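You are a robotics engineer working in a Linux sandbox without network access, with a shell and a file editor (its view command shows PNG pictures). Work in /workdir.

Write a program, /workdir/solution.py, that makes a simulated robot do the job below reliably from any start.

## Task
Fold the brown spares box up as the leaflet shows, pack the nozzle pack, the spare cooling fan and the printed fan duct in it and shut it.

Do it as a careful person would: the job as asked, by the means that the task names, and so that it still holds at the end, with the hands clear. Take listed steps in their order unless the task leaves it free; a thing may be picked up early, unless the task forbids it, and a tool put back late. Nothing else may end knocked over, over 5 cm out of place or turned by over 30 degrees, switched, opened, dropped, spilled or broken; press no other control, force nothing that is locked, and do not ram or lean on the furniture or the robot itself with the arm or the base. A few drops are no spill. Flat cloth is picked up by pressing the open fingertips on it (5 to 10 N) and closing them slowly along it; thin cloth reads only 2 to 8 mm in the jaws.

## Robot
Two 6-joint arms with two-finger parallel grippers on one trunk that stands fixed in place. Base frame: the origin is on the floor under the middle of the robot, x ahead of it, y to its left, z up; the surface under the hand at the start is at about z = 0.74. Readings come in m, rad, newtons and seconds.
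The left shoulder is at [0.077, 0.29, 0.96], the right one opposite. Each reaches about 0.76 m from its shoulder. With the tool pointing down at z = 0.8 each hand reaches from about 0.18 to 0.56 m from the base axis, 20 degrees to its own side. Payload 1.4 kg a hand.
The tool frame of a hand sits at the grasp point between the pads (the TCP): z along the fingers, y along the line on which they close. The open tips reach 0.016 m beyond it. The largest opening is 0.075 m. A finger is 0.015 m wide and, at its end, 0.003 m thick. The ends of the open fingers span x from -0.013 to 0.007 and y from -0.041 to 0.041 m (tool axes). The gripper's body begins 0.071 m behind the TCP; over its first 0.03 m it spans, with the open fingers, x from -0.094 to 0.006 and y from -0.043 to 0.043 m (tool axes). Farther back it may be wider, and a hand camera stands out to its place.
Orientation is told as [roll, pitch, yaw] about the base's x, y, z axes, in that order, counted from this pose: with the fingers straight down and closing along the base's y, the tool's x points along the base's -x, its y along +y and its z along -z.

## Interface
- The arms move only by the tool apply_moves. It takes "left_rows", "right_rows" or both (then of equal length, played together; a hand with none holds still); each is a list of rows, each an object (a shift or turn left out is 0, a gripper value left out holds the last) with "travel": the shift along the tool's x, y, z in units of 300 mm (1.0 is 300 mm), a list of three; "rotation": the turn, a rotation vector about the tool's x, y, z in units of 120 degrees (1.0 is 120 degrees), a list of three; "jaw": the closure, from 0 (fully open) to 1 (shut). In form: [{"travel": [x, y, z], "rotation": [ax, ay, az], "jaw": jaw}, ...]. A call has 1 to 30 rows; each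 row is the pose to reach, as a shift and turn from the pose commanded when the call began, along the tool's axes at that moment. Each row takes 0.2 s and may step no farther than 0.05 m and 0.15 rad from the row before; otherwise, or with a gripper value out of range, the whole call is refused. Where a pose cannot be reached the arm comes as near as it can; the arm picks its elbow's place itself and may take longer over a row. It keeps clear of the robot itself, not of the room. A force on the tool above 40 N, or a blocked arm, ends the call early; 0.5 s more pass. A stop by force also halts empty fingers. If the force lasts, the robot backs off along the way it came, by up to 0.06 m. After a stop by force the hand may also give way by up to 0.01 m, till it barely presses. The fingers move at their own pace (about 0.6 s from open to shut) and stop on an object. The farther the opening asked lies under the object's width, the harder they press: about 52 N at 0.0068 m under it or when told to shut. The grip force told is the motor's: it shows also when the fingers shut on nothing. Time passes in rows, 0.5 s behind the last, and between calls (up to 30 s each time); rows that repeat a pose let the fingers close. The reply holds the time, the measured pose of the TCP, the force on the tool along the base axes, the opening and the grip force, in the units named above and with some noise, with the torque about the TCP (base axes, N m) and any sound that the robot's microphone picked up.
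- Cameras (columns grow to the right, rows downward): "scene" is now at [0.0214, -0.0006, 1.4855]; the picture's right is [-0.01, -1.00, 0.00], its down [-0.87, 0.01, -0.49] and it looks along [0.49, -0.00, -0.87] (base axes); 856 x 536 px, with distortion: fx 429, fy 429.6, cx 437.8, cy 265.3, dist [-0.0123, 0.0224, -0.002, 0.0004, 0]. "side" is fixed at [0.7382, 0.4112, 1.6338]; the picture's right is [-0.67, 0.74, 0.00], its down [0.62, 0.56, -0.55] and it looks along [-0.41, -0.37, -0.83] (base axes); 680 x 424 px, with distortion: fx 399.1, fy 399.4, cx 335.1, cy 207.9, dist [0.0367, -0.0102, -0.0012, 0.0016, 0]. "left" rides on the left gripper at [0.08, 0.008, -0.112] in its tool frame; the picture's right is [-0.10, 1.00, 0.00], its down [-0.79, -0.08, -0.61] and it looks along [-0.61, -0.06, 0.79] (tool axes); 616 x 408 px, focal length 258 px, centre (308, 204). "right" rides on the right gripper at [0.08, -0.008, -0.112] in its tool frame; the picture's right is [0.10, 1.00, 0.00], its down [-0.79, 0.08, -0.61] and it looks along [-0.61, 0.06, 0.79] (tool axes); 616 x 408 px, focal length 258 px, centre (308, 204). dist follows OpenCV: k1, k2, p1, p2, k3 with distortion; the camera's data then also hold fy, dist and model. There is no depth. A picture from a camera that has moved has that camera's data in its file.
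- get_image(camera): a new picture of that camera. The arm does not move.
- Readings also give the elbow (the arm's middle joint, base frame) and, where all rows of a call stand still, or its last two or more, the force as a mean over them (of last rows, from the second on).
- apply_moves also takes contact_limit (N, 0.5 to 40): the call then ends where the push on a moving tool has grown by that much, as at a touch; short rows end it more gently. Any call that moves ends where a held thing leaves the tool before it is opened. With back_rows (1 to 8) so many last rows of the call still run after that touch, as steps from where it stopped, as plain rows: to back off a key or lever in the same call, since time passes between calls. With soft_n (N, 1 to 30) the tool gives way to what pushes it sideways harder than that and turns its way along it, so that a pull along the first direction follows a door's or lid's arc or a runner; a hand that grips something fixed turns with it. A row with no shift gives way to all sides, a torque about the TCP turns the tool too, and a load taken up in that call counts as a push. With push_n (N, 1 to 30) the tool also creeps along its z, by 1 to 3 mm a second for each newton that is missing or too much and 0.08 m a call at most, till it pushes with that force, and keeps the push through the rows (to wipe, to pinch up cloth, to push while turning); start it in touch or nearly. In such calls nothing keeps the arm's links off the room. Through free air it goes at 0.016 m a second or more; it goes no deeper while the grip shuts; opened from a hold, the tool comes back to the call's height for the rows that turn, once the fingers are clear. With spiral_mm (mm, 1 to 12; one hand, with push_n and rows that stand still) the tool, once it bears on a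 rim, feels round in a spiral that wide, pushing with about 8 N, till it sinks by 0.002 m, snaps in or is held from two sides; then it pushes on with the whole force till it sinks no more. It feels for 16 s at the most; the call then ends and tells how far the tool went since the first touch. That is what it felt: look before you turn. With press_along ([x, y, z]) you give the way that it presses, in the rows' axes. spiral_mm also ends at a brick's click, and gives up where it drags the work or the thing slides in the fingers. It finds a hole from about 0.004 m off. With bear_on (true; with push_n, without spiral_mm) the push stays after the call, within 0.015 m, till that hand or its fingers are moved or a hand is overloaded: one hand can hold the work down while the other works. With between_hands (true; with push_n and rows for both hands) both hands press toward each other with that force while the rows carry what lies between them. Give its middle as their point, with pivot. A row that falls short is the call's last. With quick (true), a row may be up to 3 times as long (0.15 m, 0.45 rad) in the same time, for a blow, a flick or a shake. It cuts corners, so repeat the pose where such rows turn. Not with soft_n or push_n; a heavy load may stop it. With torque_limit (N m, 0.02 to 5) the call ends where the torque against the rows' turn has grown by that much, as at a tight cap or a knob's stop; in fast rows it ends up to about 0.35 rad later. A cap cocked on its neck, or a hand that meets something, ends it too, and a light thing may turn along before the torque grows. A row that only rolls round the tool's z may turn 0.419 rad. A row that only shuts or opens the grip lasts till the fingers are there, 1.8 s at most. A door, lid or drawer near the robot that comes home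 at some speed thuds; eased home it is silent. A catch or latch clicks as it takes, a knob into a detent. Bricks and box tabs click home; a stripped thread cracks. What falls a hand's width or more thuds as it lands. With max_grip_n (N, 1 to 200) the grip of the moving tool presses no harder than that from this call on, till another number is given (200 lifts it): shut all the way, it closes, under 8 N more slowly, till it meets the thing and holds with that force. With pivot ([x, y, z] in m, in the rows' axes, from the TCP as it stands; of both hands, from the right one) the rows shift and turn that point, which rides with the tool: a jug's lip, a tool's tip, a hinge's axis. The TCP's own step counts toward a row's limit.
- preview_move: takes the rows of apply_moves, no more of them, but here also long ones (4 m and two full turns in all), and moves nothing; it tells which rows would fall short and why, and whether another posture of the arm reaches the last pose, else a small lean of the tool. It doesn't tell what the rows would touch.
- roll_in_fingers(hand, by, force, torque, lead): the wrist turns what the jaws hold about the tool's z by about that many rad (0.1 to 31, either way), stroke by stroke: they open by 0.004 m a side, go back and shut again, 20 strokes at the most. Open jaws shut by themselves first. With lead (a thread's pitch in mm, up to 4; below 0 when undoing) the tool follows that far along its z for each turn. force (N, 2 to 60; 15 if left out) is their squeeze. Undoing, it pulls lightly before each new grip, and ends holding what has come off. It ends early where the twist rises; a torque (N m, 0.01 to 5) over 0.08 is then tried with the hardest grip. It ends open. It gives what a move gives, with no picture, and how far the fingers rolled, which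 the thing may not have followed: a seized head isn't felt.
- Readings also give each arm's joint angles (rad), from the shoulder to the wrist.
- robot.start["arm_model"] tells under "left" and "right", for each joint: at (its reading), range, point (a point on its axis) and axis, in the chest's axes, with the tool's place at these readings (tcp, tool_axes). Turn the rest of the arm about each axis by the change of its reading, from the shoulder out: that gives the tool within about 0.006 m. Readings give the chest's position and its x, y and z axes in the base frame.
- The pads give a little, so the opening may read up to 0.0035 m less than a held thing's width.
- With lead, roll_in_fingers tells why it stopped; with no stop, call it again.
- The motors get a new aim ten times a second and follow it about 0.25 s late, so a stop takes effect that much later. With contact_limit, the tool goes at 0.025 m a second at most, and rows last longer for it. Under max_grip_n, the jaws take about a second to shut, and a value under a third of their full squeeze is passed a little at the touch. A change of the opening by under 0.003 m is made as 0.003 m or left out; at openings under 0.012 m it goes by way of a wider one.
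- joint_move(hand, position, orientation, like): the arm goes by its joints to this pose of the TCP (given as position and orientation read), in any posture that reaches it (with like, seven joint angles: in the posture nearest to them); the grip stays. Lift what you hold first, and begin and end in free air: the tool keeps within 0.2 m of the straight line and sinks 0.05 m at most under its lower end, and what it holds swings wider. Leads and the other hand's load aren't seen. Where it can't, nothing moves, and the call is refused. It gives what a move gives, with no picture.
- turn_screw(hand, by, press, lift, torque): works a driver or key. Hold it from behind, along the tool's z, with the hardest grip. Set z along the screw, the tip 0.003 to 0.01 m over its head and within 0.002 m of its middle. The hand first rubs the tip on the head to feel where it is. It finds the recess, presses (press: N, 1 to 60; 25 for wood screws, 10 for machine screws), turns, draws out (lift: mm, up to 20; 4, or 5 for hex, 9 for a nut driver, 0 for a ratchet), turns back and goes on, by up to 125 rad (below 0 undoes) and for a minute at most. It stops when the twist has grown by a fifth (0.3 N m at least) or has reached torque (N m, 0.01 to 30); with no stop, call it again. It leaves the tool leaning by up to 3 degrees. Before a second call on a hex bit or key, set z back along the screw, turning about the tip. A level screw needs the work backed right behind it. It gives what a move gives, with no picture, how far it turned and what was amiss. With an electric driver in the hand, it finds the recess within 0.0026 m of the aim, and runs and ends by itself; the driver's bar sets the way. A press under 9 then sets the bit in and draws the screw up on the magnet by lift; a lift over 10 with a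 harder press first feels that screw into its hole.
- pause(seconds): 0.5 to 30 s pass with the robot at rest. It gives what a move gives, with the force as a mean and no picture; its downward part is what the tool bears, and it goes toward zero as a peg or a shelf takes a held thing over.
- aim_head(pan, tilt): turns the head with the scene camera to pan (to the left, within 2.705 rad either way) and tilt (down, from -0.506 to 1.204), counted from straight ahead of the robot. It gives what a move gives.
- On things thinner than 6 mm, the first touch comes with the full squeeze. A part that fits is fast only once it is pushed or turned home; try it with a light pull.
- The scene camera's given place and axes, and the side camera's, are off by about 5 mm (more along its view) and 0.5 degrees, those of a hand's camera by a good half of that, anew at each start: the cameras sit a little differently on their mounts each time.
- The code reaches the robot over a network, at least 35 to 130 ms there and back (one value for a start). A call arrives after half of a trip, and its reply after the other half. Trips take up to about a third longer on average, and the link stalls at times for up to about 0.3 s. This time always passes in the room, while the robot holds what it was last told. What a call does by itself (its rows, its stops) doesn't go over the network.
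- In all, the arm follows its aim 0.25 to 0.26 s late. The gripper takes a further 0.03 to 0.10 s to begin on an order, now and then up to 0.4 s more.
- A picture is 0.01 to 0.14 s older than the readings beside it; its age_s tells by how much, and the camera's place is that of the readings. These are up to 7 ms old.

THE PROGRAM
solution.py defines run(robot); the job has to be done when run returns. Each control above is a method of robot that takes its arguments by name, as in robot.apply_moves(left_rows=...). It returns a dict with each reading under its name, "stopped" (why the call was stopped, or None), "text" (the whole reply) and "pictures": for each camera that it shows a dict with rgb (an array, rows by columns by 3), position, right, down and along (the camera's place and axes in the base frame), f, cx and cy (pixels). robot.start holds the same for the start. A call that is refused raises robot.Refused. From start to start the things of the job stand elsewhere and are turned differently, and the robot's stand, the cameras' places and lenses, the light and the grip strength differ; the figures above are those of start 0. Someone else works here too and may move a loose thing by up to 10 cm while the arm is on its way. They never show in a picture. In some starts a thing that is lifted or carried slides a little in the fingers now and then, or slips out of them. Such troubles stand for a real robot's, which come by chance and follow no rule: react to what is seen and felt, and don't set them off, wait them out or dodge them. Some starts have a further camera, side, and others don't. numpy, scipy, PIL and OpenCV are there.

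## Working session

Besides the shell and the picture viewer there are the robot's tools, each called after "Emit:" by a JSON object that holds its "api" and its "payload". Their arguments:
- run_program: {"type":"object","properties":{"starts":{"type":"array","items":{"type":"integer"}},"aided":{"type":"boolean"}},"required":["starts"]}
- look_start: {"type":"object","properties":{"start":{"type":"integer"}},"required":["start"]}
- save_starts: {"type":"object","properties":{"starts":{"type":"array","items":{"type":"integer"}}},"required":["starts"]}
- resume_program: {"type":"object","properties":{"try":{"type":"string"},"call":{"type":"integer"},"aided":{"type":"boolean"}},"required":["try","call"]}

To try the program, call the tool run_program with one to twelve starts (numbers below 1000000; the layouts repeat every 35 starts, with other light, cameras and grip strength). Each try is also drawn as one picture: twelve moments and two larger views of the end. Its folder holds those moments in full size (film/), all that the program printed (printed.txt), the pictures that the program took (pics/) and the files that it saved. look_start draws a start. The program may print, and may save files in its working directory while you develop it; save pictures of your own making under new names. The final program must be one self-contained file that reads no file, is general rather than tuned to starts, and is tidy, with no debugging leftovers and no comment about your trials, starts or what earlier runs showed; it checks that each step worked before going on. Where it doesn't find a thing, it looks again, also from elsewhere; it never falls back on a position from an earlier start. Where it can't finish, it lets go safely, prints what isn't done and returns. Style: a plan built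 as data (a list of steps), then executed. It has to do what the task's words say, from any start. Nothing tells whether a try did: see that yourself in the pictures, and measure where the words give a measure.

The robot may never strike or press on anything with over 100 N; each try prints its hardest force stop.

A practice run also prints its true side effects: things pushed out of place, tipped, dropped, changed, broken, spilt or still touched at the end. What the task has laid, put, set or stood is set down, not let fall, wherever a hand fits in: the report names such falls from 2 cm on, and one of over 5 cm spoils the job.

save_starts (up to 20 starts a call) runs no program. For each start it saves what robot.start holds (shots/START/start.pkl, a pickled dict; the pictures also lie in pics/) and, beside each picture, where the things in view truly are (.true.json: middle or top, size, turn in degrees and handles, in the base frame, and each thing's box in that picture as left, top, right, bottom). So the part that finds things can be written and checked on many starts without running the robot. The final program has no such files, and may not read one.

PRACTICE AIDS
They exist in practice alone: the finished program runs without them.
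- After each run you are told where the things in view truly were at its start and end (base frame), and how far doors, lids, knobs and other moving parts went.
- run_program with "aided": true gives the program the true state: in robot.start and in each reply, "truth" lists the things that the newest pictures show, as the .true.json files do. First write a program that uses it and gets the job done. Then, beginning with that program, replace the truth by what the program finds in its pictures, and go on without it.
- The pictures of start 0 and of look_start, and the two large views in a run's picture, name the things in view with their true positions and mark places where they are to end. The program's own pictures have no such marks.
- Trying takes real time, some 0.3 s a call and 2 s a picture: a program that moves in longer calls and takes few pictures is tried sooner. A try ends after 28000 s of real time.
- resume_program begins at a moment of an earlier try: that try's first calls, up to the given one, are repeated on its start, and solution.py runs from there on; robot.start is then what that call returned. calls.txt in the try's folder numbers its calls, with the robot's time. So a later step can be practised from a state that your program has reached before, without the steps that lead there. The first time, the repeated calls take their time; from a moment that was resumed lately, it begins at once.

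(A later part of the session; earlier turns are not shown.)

```bash
cd /workdir && sed -n 561,1100p solution.py
```

```text
    return np.array(points), np.array(along)


# ---------------------------------------------------------------- what is known of box, arms and cameras

def layout():
    sizes = [("box", 6), ("creases", len(NAMES)), ("scene", 6)]
    sizes += [((hand, name), 6) for hand in HANDS for name in ERRORS]
    ends = np.cumsum([size for _, size in sizes])
    return {key: slice(end - size, end) for (key, size), end in zip(sizes, ends)}, ends[-1]


SLOT, STATES = layout()


class Belief:
    """A Kalman filter over the box's pose and creases and the errors of arms and cameras."""

    def __init__(self, arms):
        self.arms = arms
        self.box = Box([0.4, 0, TABLE + CARD / 2], np.eye(3), np.zeros(len(NAMES)))
        self.P = np.eye(STATES) * 1e-12
        self.locked = []      # creases that can no longer move
        self.forget_scene()
        for hand in HANDS:
            for name, spread in ERRORS.items():
                self.doubt(SLOT[hand, name], spread)
        self.seen_at = {hand: arms[hand].q.copy() for hand in HANDS}

    def doubt(self, slot, spread):
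        """Forget these states but for the given spread."""
        self.P[slot, :] = self.P[:, slot] = 0
        self.P[slot, slot] = np.diag(np.square(spread) + 1e-12)

    def forget_scene(self):
        self.scene = np.zeros(6)
        self.doubt(SLOT["scene"], [0.005, 0.005, 0.007, 0.009, 0.009, 0.009])

    def place(self, x, y, yaw, shift=0.008, twist=2.0):
        """The box lies on the table about here."""
        self.box = Box([x, y, TABLE + CARD / 2], about(Z, yaw), self.box.angles)
        self.doubt(SLOT["box"], [shift, shift, 0.0003, 0.002, 0.002, np.radians(twist)])

    def loosen(self, shift, twist, bend=2):
        """The box may have slid (m, degrees), and its raised panels may have been nudged (degrees)."""
        self.P[SLOT["box"], SLOT["box"]] += np.diag([shift, shift, 0, 0, 0, np.radians(twist)]) ** 2
        raised = [abs(self.box[name]) > 6 and name not in self.locked for name in NAMES]
        self.P[SLOT["creases"], SLOT["creases"]] += np.diag(np.radians(bend) * np.array(raised)) ** 2

    def distrust_arms(self):
        """What was learnt of the arms' errors may be partly wrong."""
        for hand, (name, spread) in product(HANDS, ERRORS.items()):
            self.P[SLOT[hand, name], SLOT[hand, name]] += np.diag(np.square(0.1 * spread))

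    def jog(self, hand, shift):
        """Suppose that an arm's joint zeros are off so as to shift its view of the box by this much (m)."""
        arm = self.arms[hand]
        J = arm.jacobian(self.box.p, *arm.true_chain(arm.q)[2:])[:2]
        arm.errors["zero"] = arm.errors["zero"] + np.linalg.pinv(J) @ shift

    def expect(self, spread, **degrees):
        self.box = self.box.folded(**degrees)
        for name in degrees:
            i = SLOT["creases"].start + INDEX[name]
            self.doubt(slice(i, i + 1), [np.radians(spread)])

    def lock(self, *names):
        """These creases are held square from now on."""
        self.expect(0.3, **dict.fromkeys(names, 89.7))
        self.locked += names

    def unsettle(self, *names):
        """These creases are about to be bent, and may end at any angle."""
        self.expect(30, **{name: self.box[name] for name in names})

    def spread(self, name):
        i = SLOT["creases"].start + INDEX[name]
        return np.degrees(np.sqrt(self.P[i, i]))

    def snapshot(self):
        return self.box, self.scene, {hand: dict(arm.errors) for hand, arm in self.arms.items()}, self.P.copy()

    def go_back(self, snapshot):
        self.shift_from(snapshot, np.zeros(STATES))
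        self.P = snapshot[3].copy()

    def shift_from(self, snapshot, dx):
        box, scene, errors, _ = snapshot
        move = dx[SLOT["box"]]
        self.box = Box(box.p + move[:3], turn(move[3:]) @ box.R, box.angles + dx[SLOT["creases"]])
        self.scene = scene + dx[SLOT["scene"]]
        for hand, arm in self.arms.items():
            arm.errors = {name: errors[hand][name] + dx[SLOT[hand, name]] for name in ERRORS}

    def fade_play(self, hand):
        """What a picture told of an arm's play holds only near that posture."""
        arm, slot = self.arms[hand], SLOT[hand, "play"]
        kept = 0.9 * np.exp(-norm(arm.q - self.seen_at[hand]) / 0.3)
        self.P[slot, :] *= kept
        self.P[:, slot] *= kept
        self.P[slot, slot] += np.diag(ERRORS["play"] ** 2) * (1 - kept ** 2)
        arm.errors["play"] = arm.errors["play"] * kept
        self.seen_at[hand] = arm.q.copy()

    def set_camera(self, camera, name):
        """Put the camera where it truly is; return how it moves with each state."""
        J = np.zeros((6, STATES))
        if name not in HANDS:
            camera.p, camera.R = camera.told[0] + self.scene[:3], turn(self.scene[3:]) @ camera.told[1]
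            J[:, SLOT["scene"]] = np.eye(6)
            return J
        arm = self.arms[name]
        p, R, points, axes = arm.true_chain(arm.q, arm.aim)
        mount = arm.errors["mount"]
        camera.p, camera.R = p + R @ (arm.eye + mount[:3]), R @ turn(mount[3:]) @ arm.eye_axes
        joints = arm.jacobian(camera.p, points, axes)
        J[:, SLOT[name, "zero"]] = J[:, SLOT[name, "play"]] = joints
        J[:, SLOT[name, "flex"]] = joints * arm.load(arm.q, arm.aim)
        J[:, SLOT[name, "mount"]] = np.kron(np.eye(2), R)
        J[:, SLOT[name, "foot"]] = np.block([[np.eye(3), -skew(camera.p - points[0])], [np.zeros((3, 3)), np.eye(3)]])
        return J

    def box_rows(self, edges, camera_moves):
        """Pixels that each edge point moves outward per unit of each state."""
        box, pull, points = self.box, edges.pull, edges.points
        H = -np.c_[pull, np.cross(points - edges.camera.p, pull)] @ camera_moves
        H[:, SLOT["box"]] += np.c_[pull, np.cross(points - box.p, pull)]
        for i in range(1, len(NAMES)):
            pivot, axis = box.turns[i] @ PIVOT[i] + box.shifts[i], box.turns[i] @ AXIS[i]
            H[:, SLOT["creases"].start + i] = np.cross(points - pivot, pull) @ axis * CARRIES[i, edges.panel]
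        return H

    def refine(self, measure, radii):
        """Fit the states to what measure(radius, P) finds, searching ever more narrowly."""
        start, dx, P = self.snapshot(), np.zeros(STATES), self.P
        prior = np.linalg.inv(self.P)
        for radius in radii:
            H, offsets, noise, searched = measure(radius, self.P)
            found = np.isfinite(offsets)
            H, offsets, noise, step = H[found], offsets[found], noise[found], np.zeros(STATES)
            for _ in range(5):
                weight = 1 / (1 + ((offsets - H @ step) / np.maximum(0.7, searched[found] / 4)) ** 2) / noise ** 2
                P = np.linalg.inv(H.T * weight @ H + prior)
                step = P @ (H.T * weight @ offsets - prior @ dx)
            dx = dx + step
            self.shift_from(start, dx)
        self.P = (P + P.T) / 2

    def see_box(self, camera, name, hidden=None):
        """Take in a picture; return the box's edges in it."""
        def measure(radius, P):
            camera_moves = self.set_camera(camera, name)
            edges = Edges(camera, self.box, hidden)
            if len(edges.uv) == 0:
                return np.zeros((0, STATES)), np.zeros(0), np.zeros(0), np.zeros(0)
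            H = self.box_rows(edges, camera_moves)
            searched = np.clip(2.5 * np.sqrt((H @ P * H).sum(1)), 3, radius)
            return H, edges.offsets(searched), np.where(edges.on_card, 2.0, 1.0), searched

        self.refine(measure, (40, 28, 20, 14, 9, 6, 4, 3, 3) if name in HANDS else (12, 9, 6, 4, 3, 3))
        self.set_camera(camera, name)
        return Edges(camera, self.box, hidden)

    def see_best(self, camera, name, guesses, hidden):
        """Take in a picture under that one of several guesses which it bears out best."""
        start, results = self.snapshot(), []
        for guess in guesses:
            self.go_back(start)
            guess()
            edges = self.see_box(camera, name, hidden)
            results.append((merit(edges.fits()), self.snapshot(), edges))
        _, best, edges = max(results, key=itemgetter(0))
        self.go_back(best)
        return edges

    def reseat(self, edges, name, hidden):
        """Where a picture fits poorly, try whether the box has been shifted."""
        def shifted(x, y):
            self.loosen(0.006, 3)
            self.box = Box(self.box.p + (x, y, 0), self.box.R, self.box.angles)

        fits, start = edges.fits(), self.snapshot()
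        if fits.sum() < 0.62 * len(fits):
            shifts = [partial(shifted, *shift) for shift in ((0, 0), (0.01, 0), (-0.01, 0), (0, 0.01), (0, -0.01))]
            moved = self.see_best(edges.camera, name, shifts, hidden)
            if merit(moved.fits()) > merit(fits) + 0.15 * len(fits):
                return moved
            self.go_back(start)
            self.set_camera(edges.camera, name)
        return edges

    def mend(self, edges, name, hidden, suspects):
        """Try the suspect panel, or those of several that the picture does not bear out, at all other angles."""
        def own(edges):
            return edges.fits()[edges.panel == INDEX[crease]]

        def share(edges):
            return (own(edges).sum() + 2) / (len(own(edges)) + 4)

        for crease in suspects:
            if crease in self.locked or len(suspects) > 1 and share(edges) > 0.3:
                continue
            start = self.snapshot()
            self.set_camera(edges.camera, name)
            boxes = [self.box.folded(**{crease: angle}) for angle in range(-50, 121, 5)]
            boxes = [box for box in boxes if box.corners(crease)[:, 2].min() > TABLE - 0.002]
            angle = max(boxes or [self.box], key=lambda box: merit(Edges(edges.camera, box, hidden).fits(4.5)))[crease]
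            if abs(angle - self.box[crease]) > 7:
                self.loosen(0.001, 0.5, 3)
                self.expect(4, **{crease: angle})
                mended = self.see_box(edges.camera, name, hidden)
                gain = merit(mended.fits()) - merit(edges.fits())
                own_gain = merit(own(mended)) - merit(own(edges))
                more = mended.fits().sum() - edges.fits().sum()
                if share(mended) > 0.55 and more > 6 and gain > max(0, 24 - own_gain):
                    edges = mended
                else:
                    self.go_back(start)
                    self.set_camera(edges.camera, name)
        return edges

    def see_fingers(self, pictures, hand):
        """The open fingertips show how the hand's camera sits on its mount; they stand out in the pictures' mean."""
        arm, camera = self.arms[hand], pictures[-1]
        camera.image = np.mean([picture.image for picture in pictures], 0)
        tips, along = finger_edges(arm.gap)

        def measure(radius, _):
            self.set_camera(camera, hand)
            p, R = arm.pose()
            points = tips @ R.T + p
            uv, normal, pull = camera.across(points, along @ R.T, unit(np.cross(points - camera.p, along @ R.T)))
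            steps, rgb = camera.profiles(uv, normal, radius + 2)
            light, searched = rgb.sum(-1), np.full(len(uv), radius)
            slope = light[:, 2:] - light[:, :-2]
            H = np.zeros((len(uv), STATES))
            H[:, SLOT[hand, "mount"]] = -np.c_[pull @ R, np.cross(points - camera.p, pull) @ R]
            offsets = best_peaks(steps[1:-1], slope, slope / (light[:, :-2] + 60), searched, 0.2)
            return H, offsets, np.full(len(uv), 0.8), searched

        self.refine(measure, (20, 14, 9, 5, 3, 3))


# ---------------------------------------------------------------- keeping clear

def hand_balls():
    """Balls that fill the hand: centre with the jaws shut, side that it opens to, radius."""
    rows = []
    for depth in (0.0015, 0.007, 0.013, 0.020, 0.027, 0.035, 0.044, 0.054, 0.064, 0.074):
        r = np.interp(depth, (0, 0.026, 0.046, 0.066), (0.003, 0.007, 0.015, 0.024)) / 2
        for x in np.linspace(0.007 - r, r - 0.005 - 0.93 * depth, 2 + int(depth / 0.016)):
            rows += [(x, side * r, REACH - depth, side, r) for side in (-1, 1)]
    rows += [(x, y, -0.087, 0, 0.017) for x in (-0.079, -0.056, -0.032, -0.009) for y in (-0.03, 0, 0.03)]
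    rows += [(-0.044, 0, -0.115, 0, 0.033), (-0.044, 0, -0.15, 0, 0.033)]
    rows += [(0.08, 0, -0.112, 0, 0.022), (0.045, 0, -0.122, 0, 0.012), (0.015, 0, -0.122, 0, 0.012)]
    rows = np.array(rows)
    return rows[:, :3], rows[:, 3], rows[:, 4]


HAND_BALLS, HAND_SIDES, HAND_RADII = hand_balls()
RADII = np.r_[HAND_RADII, 0.036, 0.036, np.full(9, 0.045)]
WARY_RADII = RADII + np.r_[np.zeros(len(RADII) - 6), 0.015, 0.028, 0.025, 0.02, 0, 0]    # the robot's own reckoning
FINGER_BALLS = np.r_[HAND_SIDES != 0, np.zeros(11, bool)]


def balls(arm, q, gap, told=False):
    """Centres of the balls that fill hand and arm, truly or by the robot's own reckoning."""
    p, R, at, axes = arm.chain(q) if told else arm.true_chain(q)
    hand = (HAND_BALLS + np.outer(HAND_SIDES, Y) * gap / 2) @ R.T + p
    return np.vstack([hand, at[4], at[4] + 0.025 * axes[4], np.linspace(at[3], at[2], 6),
                      np.linspace(at[2], at[1], 5)[1:4]])


def block_distance(points, middle, axes, half):
    beyond = abs((points - middle) @ axes) - half
    return norm(np.maximum(beyond, 0)) + np.minimum(beyond.max(-1), 0)


TRUNK = np.array([-0.037, 0, 0.437]), np.eye(3), np.array([0.2, 0.42, 0.437])
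LEAFLET_SIZE, LEAFLET_LEAN = np.array([0.006, 0.42, 0.297]), 30


def leaflet_block(x, y, yaw):
    """The leaflet, from the middle of its foot."""
    axes = about(Z, yaw) @ about(Y, LEAFLET_LEAN)
    return np.array([x, y, TABLE]) + axes[:, 2] * LEAFLET_SIZE[2] / 2, axes, LEAFLET_SIZE / 2


class Room:
    """What the arms have to keep clear of."""

    def __init__(self, arms):
        self.arms, self.blocks = arms, {"trunk": TRUNK}
        self.dice = np.random.default_rng(0)
        self.laden = None      # the hand that holds a spare
        self.spacing = 0.012   # room that the robot wants between its arms

    def apart(self, hand, q, gap, others, strain=0.0):
        """Least room to the other arm in these (readings, gap); the robot's own check goes by where an arm is aimed."""
        arm, other, rooms = self.arms[hand], self.arms[OTHER[hand]], []
        for told, aim, radii, wanted in ((False, q, RADII, 0.015), (True, q + strain, WARY_RADII, self.spacing)):
            points = balls(arm, aim, gap, told)[:, None]
            rooms += [(norm(points - balls(other, *state, told)) - radii - radii[:, None]).min() - wanted
                      for state in others]
        return min(rooms)

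    def clearance(self, hand, q, gap, box=None):
        """Least room round the arm; without a box, the fingers may touch the table."""
        points = balls(self.arms[hand], q, gap)
        room = points[:, 2] - TABLE + (FINGER_BALLS if box is None else 0)
        for block in self.blocks.values():
            room = np.minimum(room, block_distance(points, *block))
        if box is not None:
            room = np.minimum(room, box.distance(points))
        return (room - RADII).min()

    def route(self, hand, first, last, gap, box, margin):
        """Postures that lead from first to last through free air, or None."""
        arm, other = self.arms[hand], self.arms[OTHER[hand]]

        def room_at(q):
            return min(self.clearance(hand, q, gap, box), self.apart(hand, q, gap, [(other.q, other.gap)]))

        def free(a, b):
            for share in self.dice.permutation(np.linspace(0, 1, int(abs(b - a).max() / 0.03) + 2)):
                q = a + (b - a) * share
                wanted = min(margin, *(room + 0.03 * abs(q - end).max() for room, end in zip(ends, (first, last))))
                if room_at(q) < wanted:
                    return False
            return True

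        def raised(q, lift):
            p, R = arm.true_chain(q)[:2]
            return arm.solve(p + lift, R, q, 0.15)[0]

        def exits(end):
            homeward = unit(arm.points[0] * Y)
            for attempt in range(120):
                aside = 0.05 * (self.dice.normal(size=3) + homeward * (attempt % 3)) * (attempt > 4)
                q = raised(end, Z * (0.04 + 0.02 * (attempt % 7)) + aside)
                if free(end, q):
                    yield q

        ends = [room_at(q) - 0.002 for q in (first, last)]
        if free(first, last):
            return [last]
        for attempt, a, b in zip(range(60), exits(first), exits(last)):
            for middle in [(a + b) / 2] + [raised((a + b) / 2, self.dice.normal(0.05 * Z, 0.06))] * (attempt > 4):
                if free(a, middle) and free(middle, b):
                    return [a, middle, b, last]
        return None

    def hides(self, eye, points):
        """Which points an arm hides from the eye."""
        hidden = np.zeros(len(points), bool)
        length = norm(points - eye)
        rays = (points - eye) / length[:, None]
        for hand, arm in self.arms.items():
            centres = np.vstack([balls(arm, arm.q, arm.gap), arm.pose()[0]]) - eye
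            radii = np.r_[RADII, arm.gap / 2 * (hand == self.laden)]
            ahead = rays @ centres.T
            inside = norm(centres) ** 2 - ahead ** 2 < (1.2 * radii + 0.004 * (radii > 0)) ** 2
            hidden |= (inside & (ahead > radii) & (ahead < length[:, None]) & (norm(centres) > 1.6 * radii)
                       & (norm(centres) > 0.045)).any(1)
        return hidden


# ---------------------------------------------------------------- finding things

def prism(outline, heights):
    """Corners (m) of an upright solid on this outline (mm)."""
    foot = np.c_[outline, np.zeros(len(outline))]
    return np.vstack([foot, foot + np.outer(np.broadcast_to(heights, len(foot)), Z)]) / 1000


def cuboid(length, width, height):
    return prism(whole([(length / 2, -width / 2), (length / 2, width / 2)]), height)


BOARD = cuboid(120, 290, 9)
PACK, FAN, DUCT = "nozzle pack", "cooling fan", "fan duct"
SPARES = {PACK: cuboid(58, 38, 18), FAN: cuboid(40, 40, 20),
          DUCT: prism(whole([(21, -22), (14, 8), (14, 22)]), (5, 20, 20, 20, 20, 5))}
ALIKE = {PACK: 180, FAN: 90, DUCT: 360}       # degrees of turn after which a spare looks the same


def block_round(solid, foot, yaw):
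    return foot + Z * solid[:, 2].max() / 2, about(Z, yaw), np.ptp(solid, axis=0) / 2


class TopView:
    """A picture laid flat on a level plane, round a middle point."""

    def __init__(self, camera, middle, reach, pitch, hidden):
        self.eye, self.middle, self.pitch = camera.p, np.array(middle, float), pitch
        xs, ys = (np.arange(-r, r, pitch) for r in np.broadcast_to(reach, 2))
        self.points = middle + np.stack(np.broadcast_arrays(xs[:, None], ys, 0.0), -1)
        self.rgb = camera.colours(camera.project(self.points))
        covered = [hidden(camera.p, rows.reshape(-1, 3)) for rows in np.array_split(self.points, 8)]
        self.seen = camera.sees(self.points) & ~np.concatenate(covered).reshape(self.rgb.shape[:2])
        self.warmth, self.light = warmth(self.rgb), self.rgb.sum(-1)

    def brush(self, radius):
        return cv2.getStructuringElement(cv2.MORPH_ELLIPSE, (2 * int(radius / self.pitch) + 1,) * 2)

    def shows_card(self):
        return (self.warmth > 0.13) & (self.warmth < 0.45)

    def shows_mat(self):
        red, green, blue = np.moveaxis(self.rgb, -1, 0)
        return self.seen & (green > 1.25 * red + 4) & (green > 1.05 * blue)

    def filled(self, mask):
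        """The mask with each of its patches filled out to its convex hull."""
        mask = cv2.morphologyEx(mask.astype(np.uint8), cv2.MORPH_CLOSE, self.brush(0.005))
        for outline in cv2.findContours(mask, cv2.RETR_EXTERNAL, cv2.CHAIN_APPROX_SIMPLE)[0]:
            if len(outline) > 2 and np.ptp(outline, axis=0).max() * self.pitch < 0.1:
                cv2.fillConvexPoly(mask, cv2.convexHull(outline), 1)
        return mask > 0

    def around(self, mask, radius):
        return cv2.dilate(mask.astype(np.uint8), self.brush(radius)) > 0

    def shows(self, spare):
        """Where the colours of a spare are: the duct is orange, the fan black, the pack blue round a white label."""
        red, green, blue = np.moveaxis(self.rgb, -1, 0)
        usual = np.percentile(self.light[self.seen], 60) if self.seen.any() else 0
        bluish = self.seen & (blue > 1.35 * red + 8) & (blue > 1.1 * green)
        if spare == DUCT:
            return self.warmth > 0.36
        if spare == FAN:
            dark = self.seen & (self.light < 0.43 * usual) & ~bluish
            core = self.filled(dark & (abs(self.warmth) < 0.15))
            more = dark & (abs(self.warmth) < 0.3) & self.around(core, 0.005)
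            more |= dark & (self.light < 0.25 * usual) & (abs(self.warmth) < 0.2) & self.around(core, 0.025)
        else:
            core = self.filled(bluish)
            label = ((self.light > 1.2 * usual) & (self.warmth < 0.12)).astype(np.uint8)
            _, patches, sizes, _ = cv2.connectedComponentsWithStats(label)
            label = (label > 0) & (sizes[patches, cv2.CC_STAT_AREA] * self.pitch ** 2 < 0.002)
            flank = (self.light < 0.3 * usual) & (self.warmth < 0.04) & ~self.shows_mat()
            more = label & self.around(core, 0.03) | flank & self.around(core, 0.012)
        shown = (core | self.seen & more).astype(np.uint8)
        return cv2.morphologyEx(shown, cv2.MORPH_CLOSE, self.brush(0.012)) > 0

    def find(self, shown, solids, yaws, band, allowed=True):
        """Where a thing of these solids covers what is shown best, with none of it in a band around.

        Returns the fit (1 at best), the thing's foot and its yaw.
        """
        def shadow(points):
            rays = points + self.middle - self.eye
            return (self.eye - self.middle + rays * (self.middle - self.eye)[2] / rays[:, 2:])[:, 1::-1] / self.pitch

        best = -1, self.middle, 0
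        for yaw in yaws:
            outlines = [shadow(solid @ about(Z, yaw).T) for solid in solids]
            half = int(abs(np.vstack(outlines)).max() + band / self.pitch) + 2
            inside = np.zeros((2 * half + 1,) * 2, np.uint8)
            for outline in outlines:
                cv2.fillConvexPoly(inside, cv2.convexHull(np.int32((outline + half) * 16)), 1, shift=4)
            around = cv2.dilate(inside, self.brush(band)) - inside
            pattern = (inside / inside.sum() - around / around.sum()).astype(np.float32) / 2
            evidence = np.pad(np.where(shown, 1, -1) * self.seen, half).astype(np.float32)
            fit = np.where(allowed, cv2.matchTemplate(evidence, pattern, cv2.TM_CCORR), -1)
            if fit.max() > best[0]:
                peak = self.points.reshape(-1, 3)[fit.argmax()]
                plateau = (fit > fit.max() - 0.005) & (norm(self.points - peak) < 0.01)
                best = fit.max(), self.points[plateau].mean(0), yaw
        return best


def find_leaflet(camera, near, hidden):
    """Contrast of the best-fitting leaflet outline, and the middle and yaw of its foot."""
    shares = np.linspace(-0.9, 0.9, 12)[:, None]
    sides = [(Y, Z), (Y, -Z), (Z, Y), (Z, -Y)]
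    border = np.vstack([(shares * along + out) * LEAFLET_SIZE / 2 for along, out in sides])
    outward = np.repeat([out for _, out in sides], len(shares), 0)
    best = 0, (near[0] + 0.2, near[1], 0.0)
    for step, counts, offset in ((0.012, (12, 20, 8), 0.012), (0.004, (5, 5, 5), 0.005)):
        (x, y, yaw), best = best[1], (0, best[1])
        dx, dy, turns = (np.arange(-n, n + 1) * step for n in counts)
        shifts = np.array(list(product(dx, dy, [0])))
        for turned in yaw + 330 * turns:
            middle, axes, _ = leaflet_block(x, y, turned)
            inside, outside = (camera.colours(camera.project(middle + shifts[:, None] + rim @ axes.T))[..., 0]
                               for rim in (border - offset * outward, border + offset * outward))
            contrast = np.clip((inside - outside) / (inside + outside + 20), -0.1, 0.12)
            score = (contrast * ~hidden(camera.p, middle + border @ axes.T)).mean(1)
            if score.max() > best[0]:
                best = score.max(), (*(shifts[score.argmax(), :2] + (x, y)), turned)
    return best


# ---------------------------------------------------------------- moving

class Pose:
    """A pose of the tool, told by the tip of one finger (-1, 1) or the middle between the tips (0)."""

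    def __init__(self, tip, R, gap=OPEN, finger=0, force=(0, 0, 0), torque=(0, 0, 0)):
        self.tip, self.R, self.gap, self.finger = np.array(tip, float), R, gap, finger
        self.force, self.torque = np.array(force, float), np.array(torque, float)

    @property
    def point(self):
        return np.array([0.001, self.finger * max(self.gap, 0) / 2, REACH])

    @property
    def p(self):
        return self.tip - self.R @ self.point

    def changed(self, shift=(0, 0, 0), **changes):
        return Pose(**{**vars(self), "tip": self.tip + shift, **changes})

    def by(self, finger):
        """The same pose, told by another finger."""
        return self.changed(self.R[:, 1] * (finger - self.finger) * self.gap / 2, finger=finger)

    def toward(self, other, share):
        start = vars(self.by(other.finger))
        blend = {key: start[key] + (value - start[key]) * share for key, value in vars(other).items() if key != "R"}
        return Pose(R=self.R @ turn(rotvec(self.R.T @ other.R) * share), **blend)


def tool_axes(fingers, camera=None, closing=None):
    """Tool axes from the fingers' direction and roughly where the camera sits or the jaws close."""
    z = unit(fingers)
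    y = unit(np.cross(z, camera)) if closing is None else unit(closing - z * (z @ closing))
    return np.column_stack([np.cross(y, z), y, z])


DOWN = tool_axes(-Z, camera=-X)


class Rig:
    """The robot, moved by joint paths and by true poses."""

    def __init__(self, robot):
        self.robot = robot
        self.arms = {hand: Arm(hand, robot.start) for hand in HANDS}
```

```bash
cd /workdir && sed -n 1101,1600p solution.py
```

```text
        self.belief, self.room = Belief(self.arms), Room(self.arms)
        self.goal = {hand: self.here(hand) for hand in HANDS}
        self.gains = {name: white_balance(picture) for name, picture in robot.start["pictures"].items()}
        self.heard = ""

    @property
    def box(self):
        return self.belief.box

    def here(self, hand):
        arm = self.arms[hand]
        p, R = arm.pose()
        return Pose(p + R @ (0.001, 0, REACH), R, arm.gap)

    def take(self, reply):
        for arm in self.arms.values():
            arm.read(reply)
        self.heard += " ".join(line for line in reply["text"].splitlines() if line.startswith("heard"))
        return reply

    def stopped(self, why, resting):
        """The setback of a stop, which commands each arm to be where it was then; resting holds earlier readings."""
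        for hand, arm in self.arms.items():
            arm.aim_at(*resting.get(hand, (arm.q, arm.told)))
            arm.adrift, self.goal[hand] = True, self.here(hand)
        return (Slipped if "left the tool" in why else Setback)(why)

    def play(self, paths, **options):
        """Run through joint paths {hand: [(readings, gap), ...]}, a row for each entry."""
        while any(paths.values()):
            paths = {hand: self.paced(hand, path) for hand, path in paths.items()}
            count = max(len(path) for path in paths.values())
            paths = {hand: path + path[-1:] * (count - len(path)) for hand, path in paths.items()}
            resting = {hand: (arm.q, arm.told) for hand, arm in self.arms.items()
                       if all(norm(q - arm.wanted) < 0.003 for q, _ in paths.get(hand, ()))}
            rows = {hand + "_rows": self.arms[hand].rows(path[:30]) for hand, path in paths.items()}
            reply = self.take(self.robot.apply_moves(**rows, **options))
            short = re.search(r"\(row (\d+):.*short by", reply["text"])
            if reply["stopped"] and not short:
                raise self.stopped(reply["stopped"], resting)
            if short:
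                for hand in paths:
                    arm = self.arms[hand]
                    arm.wanted, arm.aim, arm.aim_pose = arm.aims[min(int(short[1]), len(arm.aims)) - 1]
                    arm.adrift, self.goal[hand] = True, self.here(hand)
                self.room.spacing += 0.004 * ("other arm" in reply["text"])
                raise Setback("a move fell short")
            paths = {hand: path[30:] for hand, path in paths.items()}

    def paced(self, hand, path):
        """The path with rows put in wherever a step would be too long."""
        arm, out = self.arms[hand], []
        last, last_pose = arm.wanted, arm.chain(arm.wanted)
        for q, gap in path:
            p, R = arm.chain(q)[:2]
            count = int(max(norm(p - last_pose[0]) / 0.036, norm(rotvec(last_pose[1].T @ R)) / 0.11,
                            abs(q - last).max() / 0.14)) + 1
            out += [(last + (q - last) * k / count, gap) for k in range(1, count + 1)]
            last, last_pose = q, (p, R)
        return out

    def joint_path(self, hand, poses):
        arm, path = self.arms[hand], []
        q = arm.q
        for pose in poses:
            q, short = arm.solve(pose.p, pose.R, q)
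            if short > 0.03:
                raise OutOfReach(f"the {hand} arm does not reach")
            aim = q + arm.straining(q, pose.tip, pose.force, pose.torque)
            path.append((np.clip(aim, arm.limits[0] + 0.01, arm.limits[1] - 0.01), pose.gap))
        return path

    def follow(self, step=0.008, squeeze=200, bite=0.0, **routes):
        """Take each hand through its poses in straight lines, by about step (m) a row.

        The jaws aim bite (m) under the poses' gap, and press with squeeze (N) at most.
        """
        routes = {hand: [self.goal[hand]] + (r if isinstance(r, list) else [r]) for hand, r in routes.items()}
        legs = max(len(r) for r in routes.values())
        routes = {hand: r + r[-1:] * (legs - len(r)) for hand, r in routes.items()}
        dense = {hand: [] for hand in routes}
        for k in range(legs - 1):
            count = int(max(max(norm(a.p - b.p), 0.06 * norm(rotvec(a.R.T @ b.R)), abs(a.gap - b.gap) / 2,
                                norm(a.force - b.force) * step / 4) / step
                            for a, b in (r[k:k + 2] for r in routes.values()))) + 1
            for hand, r in routes.items():
                dense[hand] += [r[k].toward(r[k + 1], (j + 1) / count) for j in range(count)]
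        paths = {hand: self.joint_path(hand, poses) for hand, poses in dense.items()}
        self.goal.update({hand: r[-1] for hand, r in routes.items()})
        self.play({hand: [(q, gap - bite) for q, gap in path] for hand, path in paths.items()}, max_grip_n=squeeze)

    def persist(self, hand, pose, step, rows=1):
        """Go to the pose even though what the fingers touch gives way meanwhile."""
        for _ in range(3):
            with suppress(Slipped):
                return self.follow(step, **{hand: [pose] * rows})

    def insist(self, hand, pose, most, step=0.005, **grip):
        """Go to the pose against a resistance of up to `most` N; returns how far it is missed."""
        force = self.goal[hand].force
        for _ in range(4):
            self.follow(step, **grip, **{hand: pose.changed(force=force)})
            miss = pose.tip - self.here(hand).by(pose.finger).tip
            if norm(miss) < 0.002 or norm(force) > 0.99 * most:
                break
            force = force + 0.8 * self.arms[hand].stiffness(pose.tip) @ miss
            force *= min(1, most / norm(force))
        return miss

    def wait(self, seconds):
        resting = {hand: (arm.q, arm.told) for hand, arm in self.arms.items()}
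        why = self.take(self.robot.pause(seconds=seconds))["stopped"]
        if why:
            raise self.stopped(why, {hand: resting[hand] for hand in HANDS if f"({hand} hand)" not in why})

    def swing(self, hand, postures, gap):
        """Go by the joints through these postures."""
        path, last = [], self.arms[hand].wanted
        for q in postures:
            count = int(abs(q - last).max() / 0.1) + 1
            path += [(last + (q - last) * k / count, gap) for k in range(1, count + 1)]
            last = q
        self.play({hand: path})
        self.goal[hand] = self.here(hand)

    def posture(self, hand, pose, within=0.001):
        """Readings that reach the pose, or None."""
        arm = self.arms[hand]
        bearing = np.arctan2(*(pose.p - arm.points[0])[1::-1])
        for seed in (arm.q, arm.facing(bearing)):
            q, short = arm.solve(pose.p, pose.R, seed)
            if short < within:
                return q
        return None

    def bears(self, hand, q, pose):
        """Whether the arm can be aimed as far beyond the posture as the pose's force needs."""
        arm = self.arms[hand]
        if not pose.force.any():
            return True
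        strain = arm.straining(q, pose.tip, pose.force, pose.torque)
        room = block_distance(balls(arm, q + strain, pose.gap), *TRUNK) - RADII
        return abs(strain).max() < 0.44 and room.min() > 0.005

    def rehearse(self, hand, poses, touching=NAMES):
        """Postures for as many of the poses as the arm can go through, and its least margin up to each.

        The hand may touch the panels named in touching, and those that lie flat.
        """
        arm, q = self.arms[hand], self.posture(hand, poses[0])
        postures, margins, touching = [], [1.0], [*touching, *self.box.flat()]
        for pose in poses if q is not None else ():
            before = q
            q, short = arm.solve(pose.p, pose.R, q)
            margin = min((q - arm.limits[0]).min(), (arm.limits[1] - q).min(), (q[2] - 0.15) / 2,
                         30 * self.room.clearance(hand, q, pose.gap),
                         0.06 + 20 * (self.box.distance(balls(arm, q, pose.gap), touching) - RADII).min())
            if short > 0.001 or abs(q - before).max() > 1.2 or margin < 0.06 or not self.bears(hand, q, pose):
                break
            postures.append(q)
            margins.append(min(margin, margins[-1]))
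        return postures, margins[1:]

    def ease(self, hand, poses, touching=NAMES):
        """The least margin with which an arm goes through all these poses, 0 if it cannot."""
        postures, margins = self.rehearse(hand, poses, touching)
        return margins[-1] if len(postures) == len(poses) else 0.0

    def go(self, hand, pose, within=0.01):
        """Bring the hand to the pose through free air."""
        q = self.posture(hand, pose, within)
        if q is None:
            raise OutOfReach(f"the {hand} arm does not reach")
        self.go_to_posture(hand, q, pose.gap)
        self.goal[hand] = pose

    def go_to_posture(self, hand, q, gap):
        arm = self.arms[hand]
        narrow = arm.gap if arm.grip > 3 else min(gap, arm.gap)
        for width, margin in ((max(gap, arm.gap), 0.025), (narrow, 0.015), (narrow, 0.005)):
            way = self.room.route(hand, arm.wanted, q, width, self.box, margin)
            if way:
                break
        else:
            raise OutOfReach(f"the {hand} arm finds no free way")
        self.swing(hand, way, min(gap, width))
        if gap > width:
            self.swing(hand, [q], gap)
        if arm.adrift:
            p, R = arm.aim_pose
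            angles = Rotation.from_matrix(R @ np.diag([-1.0, 1.0, -1.0])).as_euler("xyz")
            self.take(self.robot.joint_move(hand=hand, position=p.tolist(), orientation=angles.tolist(),
                                            like=np.insert(arm.aim, 2, 0).tolist()))
            arm.adrift = False

    def look(self, name, guesses=(lambda: None,), suspects=(), share=0.45):
        """Take in a picture of the box; one that does not bear out where the box should be changes nothing."""
        camera, belief = self.picture(name), self.belief
        before = belief.snapshot()
        edges = belief.see_best(camera, name, guesses, self.room.hides)
        if name in HANDS:
            edges = belief.mend(belief.reseat(edges, name, self.room.hides), name, self.room.hides, suspects)
        fits = edges.fits()
        if fits.sum() < max(25, share * len(fits)):
            belief.go_back(before)
            raise Setback("the box is not as it was thought to be")
        return camera

    def gauge(self, hand, name, low, high):
        """Look how far a crease stands, which should be somewhere from low to high."""
        angles = np.linspace(high, low, int((high - low) / 18) + 2)
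        self.look(hand, [partial(self.belief.expect, 8, **{name: angle}) for angle in angles], [name])
        return self.box[name]

    def picture(self, name):
        camera = Camera(self.robot.get_image(camera=name)["pictures"][name], self.gains[name])
        if name in HANDS:
            arm = self.arms[name]
            R = camera.R @ arm.eye_axes.T
            p, _, points, axes = arm.chain(arm.q)
            crept = np.r_[camera.p - R @ arm.eye - arm.told[0], rotvec(R @ arm.told[1].T)]
            arm.q = arm.q + np.linalg.lstsq(arm.jacobian(p, points, axes), crept, rcond=0.02)[0]
            arm.told = camera.p - R @ arm.eye, R
            self.belief.fade_play(name)
        self.belief.set_camera(camera, name)
        camera.mark_robot(self.room.hides)
        return camera


# ---------------------------------------------------------------- getting ready

GLANCES = ((0.1, 1.0), (0.5, 1.0), (-0.4, 1.0), (0.1, 0.75))      # pan and tilt of the head
STAPLED = dict(front=89, top=50, inner=121)
ROLL = dict(front=90, top=90, inner=90)
SHUT = dict(back=88, lid=93, flap=86, wingL=99, wingR=99)
ROLL_CHOICES = [ROLL, *[dict(front=front, top=35, inner=83) for front in (54, 70)],
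                *[dict(front=front, top=2, inner=88) for front in (35, 54)]]
LID_CHOICES = [SHUT, dict(back=87, lid=83, flap=55), dict(back=85, lid=65, flap=60),
               *[dict(back=back, lid=lid, flap=60) for back in (50, 68, 85) for lid in (20, 45)],
               *[dict(back=back, lid=0, flap=60) for back in (0, 16, 32, 48)]]
FOLD_CHOICES = [LID_CHOICES, ROLL_CHOICES,
                *[[{name: angle} for angle in range(-32 * ("ear" in name), 101, 16)] for name in NAMES[1:]]]
BLANK_MIDDLE = (0, 50, 0)


class Surveyor(Rig):
    """Finds the things on the table."""

    def __init__(self, robot):
        super().__init__(robot)
        self.table_edge, self.glance, self.spares = 0.0, None, {}
        self.stowed = {}          # place (mm) and yaw in the box of each spare that is packed
        self.carrying = None      # name of the spare in the right hand, with the side and pitch of the grip

    def park(self, *hands):
        for hand in hands or HANDS:
            side = 1 if hand == "left" else -1
            outward = np.array([1, 0.6 * side, 0])
            gap = 0.0 if self.carrying and hand == "right" else OPEN
            self.go(hand, Pose((0.33, side * 0.5, 0.975), tool_axes(0.2 * outward - Z, camera=-outward), gap), 0.06)

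    def search(self, what, find):
        """Turn the head from glance to glance till find succeeds on its picture."""
        for glance in sorted(GLANCES, key=lambda g: g != self.glance):
            if glance != self.glance:
                self.take(self.robot.aim_head(pan=glance[0], tilt=glance[1]))
                self.belief.forget_scene()
                self.glance = glance
            if find(self.picture("scene")):
                return
        raise Setback(f"the {what} is not to be seen")

    def unsure(self):
        """The choices of angles for the creases that were being bent when last seen."""
        return next((choices for choices in FOLD_CHOICES if self.belief.spread(next(iter(choices[0]))) > 20), [{}])

    def find_box(self, camera):
        box = self.box
        view = TopView(camera, (*box.p[:2], TABLE), (0.3, 0.5), 0.004, self.room.hides)
        if "board" in self.room.blocks:
            view.seen &= block_distance(view.points, *self.room.blocks["board"]) > 0.006
        card, on_table = view.shows_card(), view.points[..., 0] > self.table_edge
        shapes = [[(box.folded(**choice).corners(name) - box.p) @ box.R for name in NAMES] for choice in self.unsure()]
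        for most in (40,) if self.belief.locked else (40, 180) if box.angles.any() else (180,):
            yaws = round(box.yaw) + np.arange(-most, most, 4)
            fit, foot, yaw = max((view.find(card, shape, yaws, 0.016, on_table) for shape in shapes), key=itemgetter(0))
            if fit > 0.7:
                break
        if fit > 0.4:
            self.belief.place(foot[0], foot[1], yaw)
        return fit > 0.4

    def find_surroundings(self, camera):
        view = TopView(camera, (0.5, 0.0, TABLE), (0.4, 0.65), 0.004, self.room.hides)
        mat = view.points[view.shows_mat()]
        self.table_edge = (np.percentile(mat[:, 0], 1) if len(mat) > 500 else self.box.p[0] - 0.1) - 0.017
        contrast, leaflet = find_leaflet(camera, self.box.p, self.room.hides)
        view.seen &= self.box.distance(view.points) > 0.008
        fit, foot, yaw = view.find(view.warmth > 0.13, [BOARD], range(0, 180, 3), 0.012,
                                   view.points[..., 0] > self.table_edge)
        self.room.blocks.update(leaflet=leaflet_block(*leaflet), board=block_round(BOARD, foot, yaw))
        return contrast > 0.04 and fit > 0.45

    def ground(self, place):
        """The point of the board or else the table under this place."""
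        on_board = block_distance(np.r_[place[:2], TABLE + 0.004], *self.room.blocks["board"]) < 0
        return np.r_[place[:2], TABLE + BOARD[:, 2].max() * on_board]

    def hides_spares(self, eye, points):
        share = np.minimum(self.box.cast(eye, points)[1], 1)
        return self.room.hides(eye, points) | (eye[2] + share * (points[:, 2] - eye[2]) > TABLE + 0.03)

    def match_spare(self, name, camera, middle, reach, pitch, yaws):
        view = TopView(camera, middle, reach, pitch, self.hides_spares)
        return view.find(view.shows(name), [SPARES[name]], yaws, 0.008, view.points[..., 0] > self.table_edge)

    def find_spare(self, name, camera, near=None, reach=0.3, pitch=0.002):
        near = self.room.blocks["board"][0] if near is None else near
        fit, foot, yaw = self.match_spare(name, camera, self.ground(near), reach, pitch, range(0, ALIKE[name], 4))
        if fit > 0.45:
            self.note_spare(name, self.ground(foot), yaw)
        return fit > 0.45

    def range_spare(self, name, camera):
        """Correct the place of a spare by its size in the picture; returns how much higher it seems than it is."""
        (foot, yaw), matches = self.spares[name], []
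        for rise in np.arange(-0.016, 0.021, 0.004):
            middle = foot + (camera.p - foot) * rise / (camera.p - foot)[2]
            fit, place, turned = self.match_spare(name, camera, middle, 0.1, 0.001, yaw + np.arange(-8, 9, 4))
            matches.append((fit - 100 * rise ** 2, rise, place, turned))
        _, rise, place, turned = max(matches)
        self.note_spare(name, place - rise * Z, turned)
        return rise

    def note_spare(self, name, foot, yaw):
        self.spares[name], self.room.blocks[name] = (foot, yaw), block_round(SPARES[name], foot, yaw)

    def survey(self):
        self.park()
        self.search("box", self.find_box)
        self.look("scene")
        self.search("leaflet, the board or a spare", lambda camera: self.find_surroundings(camera)
                    and all([self.find_spare(name, camera) for name in SPARES]))

    def view(self, hand="left"):
        """Bring a hand's camera to where it overlooks the whole box."""
        middle = self.box.at(0, 70, 0)
        toward = unit((middle - self.arms[hand].points[0]) * (1, 1, 0))
        facing = about(Z, np.degrees(np.arcsin(toward[1])))
        poses = [Pose(middle + height * Z - back * toward, facing @ about(Y, pitch) @ DOWN)
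                 for back in (0.06, 0.12, 0.18, 0.24)
                 for height, pitch in ((0.25, 0), (0.22, 0), (0.19, 0), (0.2, -15))]
        self.go(hand, max(poses, key=lambda pose: min(self.ease(hand, [pose], ()), 0.12)))

    def guesses(self, choices):
        """A guess for each choice of angles; the roll cannot stand unless its tabs have clicked."""
        return [partial(self.belief.expect, 2 if choice in (STAPLED, ROLL, SHUT) else 7, **choice)
                for choice in choices if choice != ROLL or "click" in self.heard]

    def refind_box(self):
        """Find the box anew after something unforeseen, with the angles of the creases that were being bent."""
        self.search("box", self.find_box)
        self.belief.loosen(0, 0, 5)
        self.belief.distrust_arms()
        self.view()
        self.look("left", self.guesses(self.unsure()))
        self.look("left", suspects=NAMES[1:])
        self.park("left")

    def calibrate(self, hand):
        """Look at the blank from several sides, which shows how this arm's readings err."""
        side = 1 if hand == "left" else -1
        middle = self.box.at(*BLANK_MIDDLE) + (0.03 if hand == "left" else -0.13) * Y
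        views = [((0, 0, 0.15), 0, 0, -15), ((0, 0.06, 0.09), 30, 25, -10), ((0.02, -0.08, 0.07), -30, -25, -10),
                 ((-0.03, 0, 0.06), -80, 0, -20), ((0, 0.04, 0.05), -20, -25, -25), ((-0.05, 0.05, 0.07), -50, 15, -30)]
        seen, jogs = [], [partial(self.belief.jog, hand, shift) for shift in product((0, -0.03, 0.03), repeat=2)]
        for shift, yaw, roll, pitch in views:
            R = about(Z, side * yaw) @ about(X, side * roll) @ about(Y, pitch) @ DOWN
            for nearer in (0, 0.05, 0.1):
                pose = Pose(middle + np.array(shift) * (1, side, 1), R)
                pose = pose.changed(nearer * unit((self.arms[hand].points[0] - middle) * (1, 1, 0)))
                if self.ease(hand, [pose]) > 0.1:
                    self.go(hand, pose)
                    with suppress(Setback):
                        seen.append(self.look(hand, jogs[:1] if seen else jogs, share=0.5))
                    break
        self.park(hand)
        if len(seen) < 3:
            raise Setback(f"the {hand} camera does not get the box in view")
        self.belief.see_fingers(seen, hand)


# ---------------------------------------------------------------- folding

SETTING = 10          # seconds for which a crease is held bent


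def rest_angle(peak):
    """Where a crease springs back to after it was held at this angle."""
    return max(0.0, 0.61 * peak - 2.3)


def peak_for(rest):
    return (rest + 2.3) / 0.61


def pinch_course(length, start, inset, most_lean, peak):
    """Panel angle, lean of the hand and gap (degrees, mm) while a panel is pinched up.

    One fingertip presses on the card inset mm inside the crease. The other finger takes the panel's edge, and
    the hand leans over so that the edge need not slide on it until the panel is steep enough to do so.
    """
    def edge(angle):
        return np.array([inset + length * cos(angle) + 1.4 * sin(angle), length * sin(angle) - 1.4 * cos(angle) - 1.4])

    course, height = [], max(edge(start)[1], 0)
    for angle in np.arange(start, peak + 2, 2.0):
        corner = edge(angle)
        lean = np.degrees(np.arctan2(corner[1], corner[0]) - np.arcsin(min(1, height / norm(corner))))
        if lean > most_lean and angle - most_lean < 42:
            break
        lean = min(max([lean, min(angle - 55, 30)] + [row[1] for row in course[-1:]]), most_lean)
        closing = np.array([cos(lean), sin(lean)])
        if corner @ closing < 4:
            break
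        across = (inset * sin(angle) + 1.4 + 1.4 * cos(angle)) / sin(angle - lean) if angle > 90 + lean else np.inf
        course.append((angle, lean, across if angle > 90 + lean else corner @ closing))
    return course


def held(box, name, spot, heading, flip, gap=0.0):
    """The hand with a panel between its pads: tips at spot, fingers toward heading (mm and degrees, lying flat)."""
    axes = box.turns[INDEX[name]]
    R = tool_axes(axes @ (cos(heading), sin(heading), 0), closing=flip * axes[:, 2])
    return Pose(box.at(*spot, 0, on=name) + 0.006 * R[:, 0], R, gap)


class Folder(Surveyor):
    """Folds single creases."""

    def __init__(self, robot):
        super().__init__(robot)
        self.lane = None      # how far inside the table's edge the box has to lie at least, and its best x and y
        self.tried = []       # pinches made; one that has to be made again is made in another way if it can be

    def plan_pinch(self, hand, name, length, start, insets, peak, places, leans):
        """The way of pinching that gets the panel farthest: inset, place along the crease, finger, pitch, lean."""
        ways, touching = [], moved_by(name)
        for inset, along, inner, pitch in product(insets, places, (1, -1), (0, -15, -30)):
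            pose = partial(self.pinch_pose, Crease(self.box, name, along), inset, inner, pitch)
            for lean in leans:
                course = pinch_course(length, start, inset, lean, peak)
                rows = course[:-1:8] + course[-1:]
                wide = pose((0, rows[0][1], rows[0][2] + 12), 22, 0.3 * (start < 9))
                ease = self.ease(hand, [wide] + [pose(row, 22) for row in rows], touching)
                if ease:
                    score = min(course[-1][0], peak) + 40 * min(ease, 0.3) - abs(pitch) / 5 - abs(along) / 20
                    score -= 15 * self.tried.count((name, round(start / 15), inner, pitch))
                    ways.append((score - abs(inset - insets[0]) / 3, inset, along, inner, pitch, lean))
                    break
        if not ways:
            raise OutOfReach(f"the {hand} arm does not reach the {name}")
        return max(ways)[1:]

    @staticmethod
    def pinch_pose(crease, inset, inner, pitch, row, press=0.0, share=0.0, brace=0.0):
        """The hand presses (N), with a share of that on the outer finger, and braces inward so as not to slip."""
        angle, lean, gap = row
        force = -press * (crease.up + np.interp(angle, (80, 120), (0, brace)) * crease.out)
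        return Pose(crease.at(-inset, 0, 1.4), crease.astride(90 + lean, inner, pitch), min(gap / 1000, OPEN), inner,
                    force, np.cross(crease.way(lean) * share * gap / 1000, force))

    def pinch(self, hand, name, length, peak, insets, places=(0,), steepest=60):
        """One stroke that bends a panel up from card that lies on the table; returns the angle reached."""
        start = max(0.0, self.box[name])
        leans = [lean for lean in (60, 50, 45, 40, 35, 30, 25, 20) if lean <= min(steepest, 45 if start < 9 else 60)]
        inset, along, inner, pitch, lean = self.plan_pinch(hand, name, length, start, insets, peak, places, leans)
        course = pinch_course(length, start, inset, lean, peak)
        brace = min(0.3, 0.1 * sum(way[0] == name and way[1] > 4 for way in self.tried))
        self.tried.append((name, round(start / 15), inner, pitch))

        def pose(row, *load):
            return self.pinch_pose(crease, inset, inner, pitch, row, *load, brace=brace)

        def extent(box):
            alike = [panel for panel in moved_by(name) if abs(AXIS[INDEX[panel]] @ AXIS[INDEX[name]]) > 0.5]
            corners = np.vstack([box.corners(panel) for panel in alike])
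            return ((corners - crease.origin) @ np.column_stack([crease.out, crease.up])).max(0) * 1000

        crease = Crease(self.box, name, along)
        width, height = extent(self.box)
        wide = (*course[0][:2], max(course[0][2], inset + width) + 12)
        aside = crease.out * max(0, wide[2] - 75) / 1000
        over = crease.up * (height + 22) / 1000 + aside
        self.go(hand, pose(wide).changed(over))
        self.look(hand)
        crease = Crease(self.box, name, along)
        flat = 0.2 * (start < 9)
        self.belief.unsettle(name)
        self.follow(0.005, **{hand: [pose(wide).changed(over), pose(wide).changed(0.005 * crease.up + aside),
```

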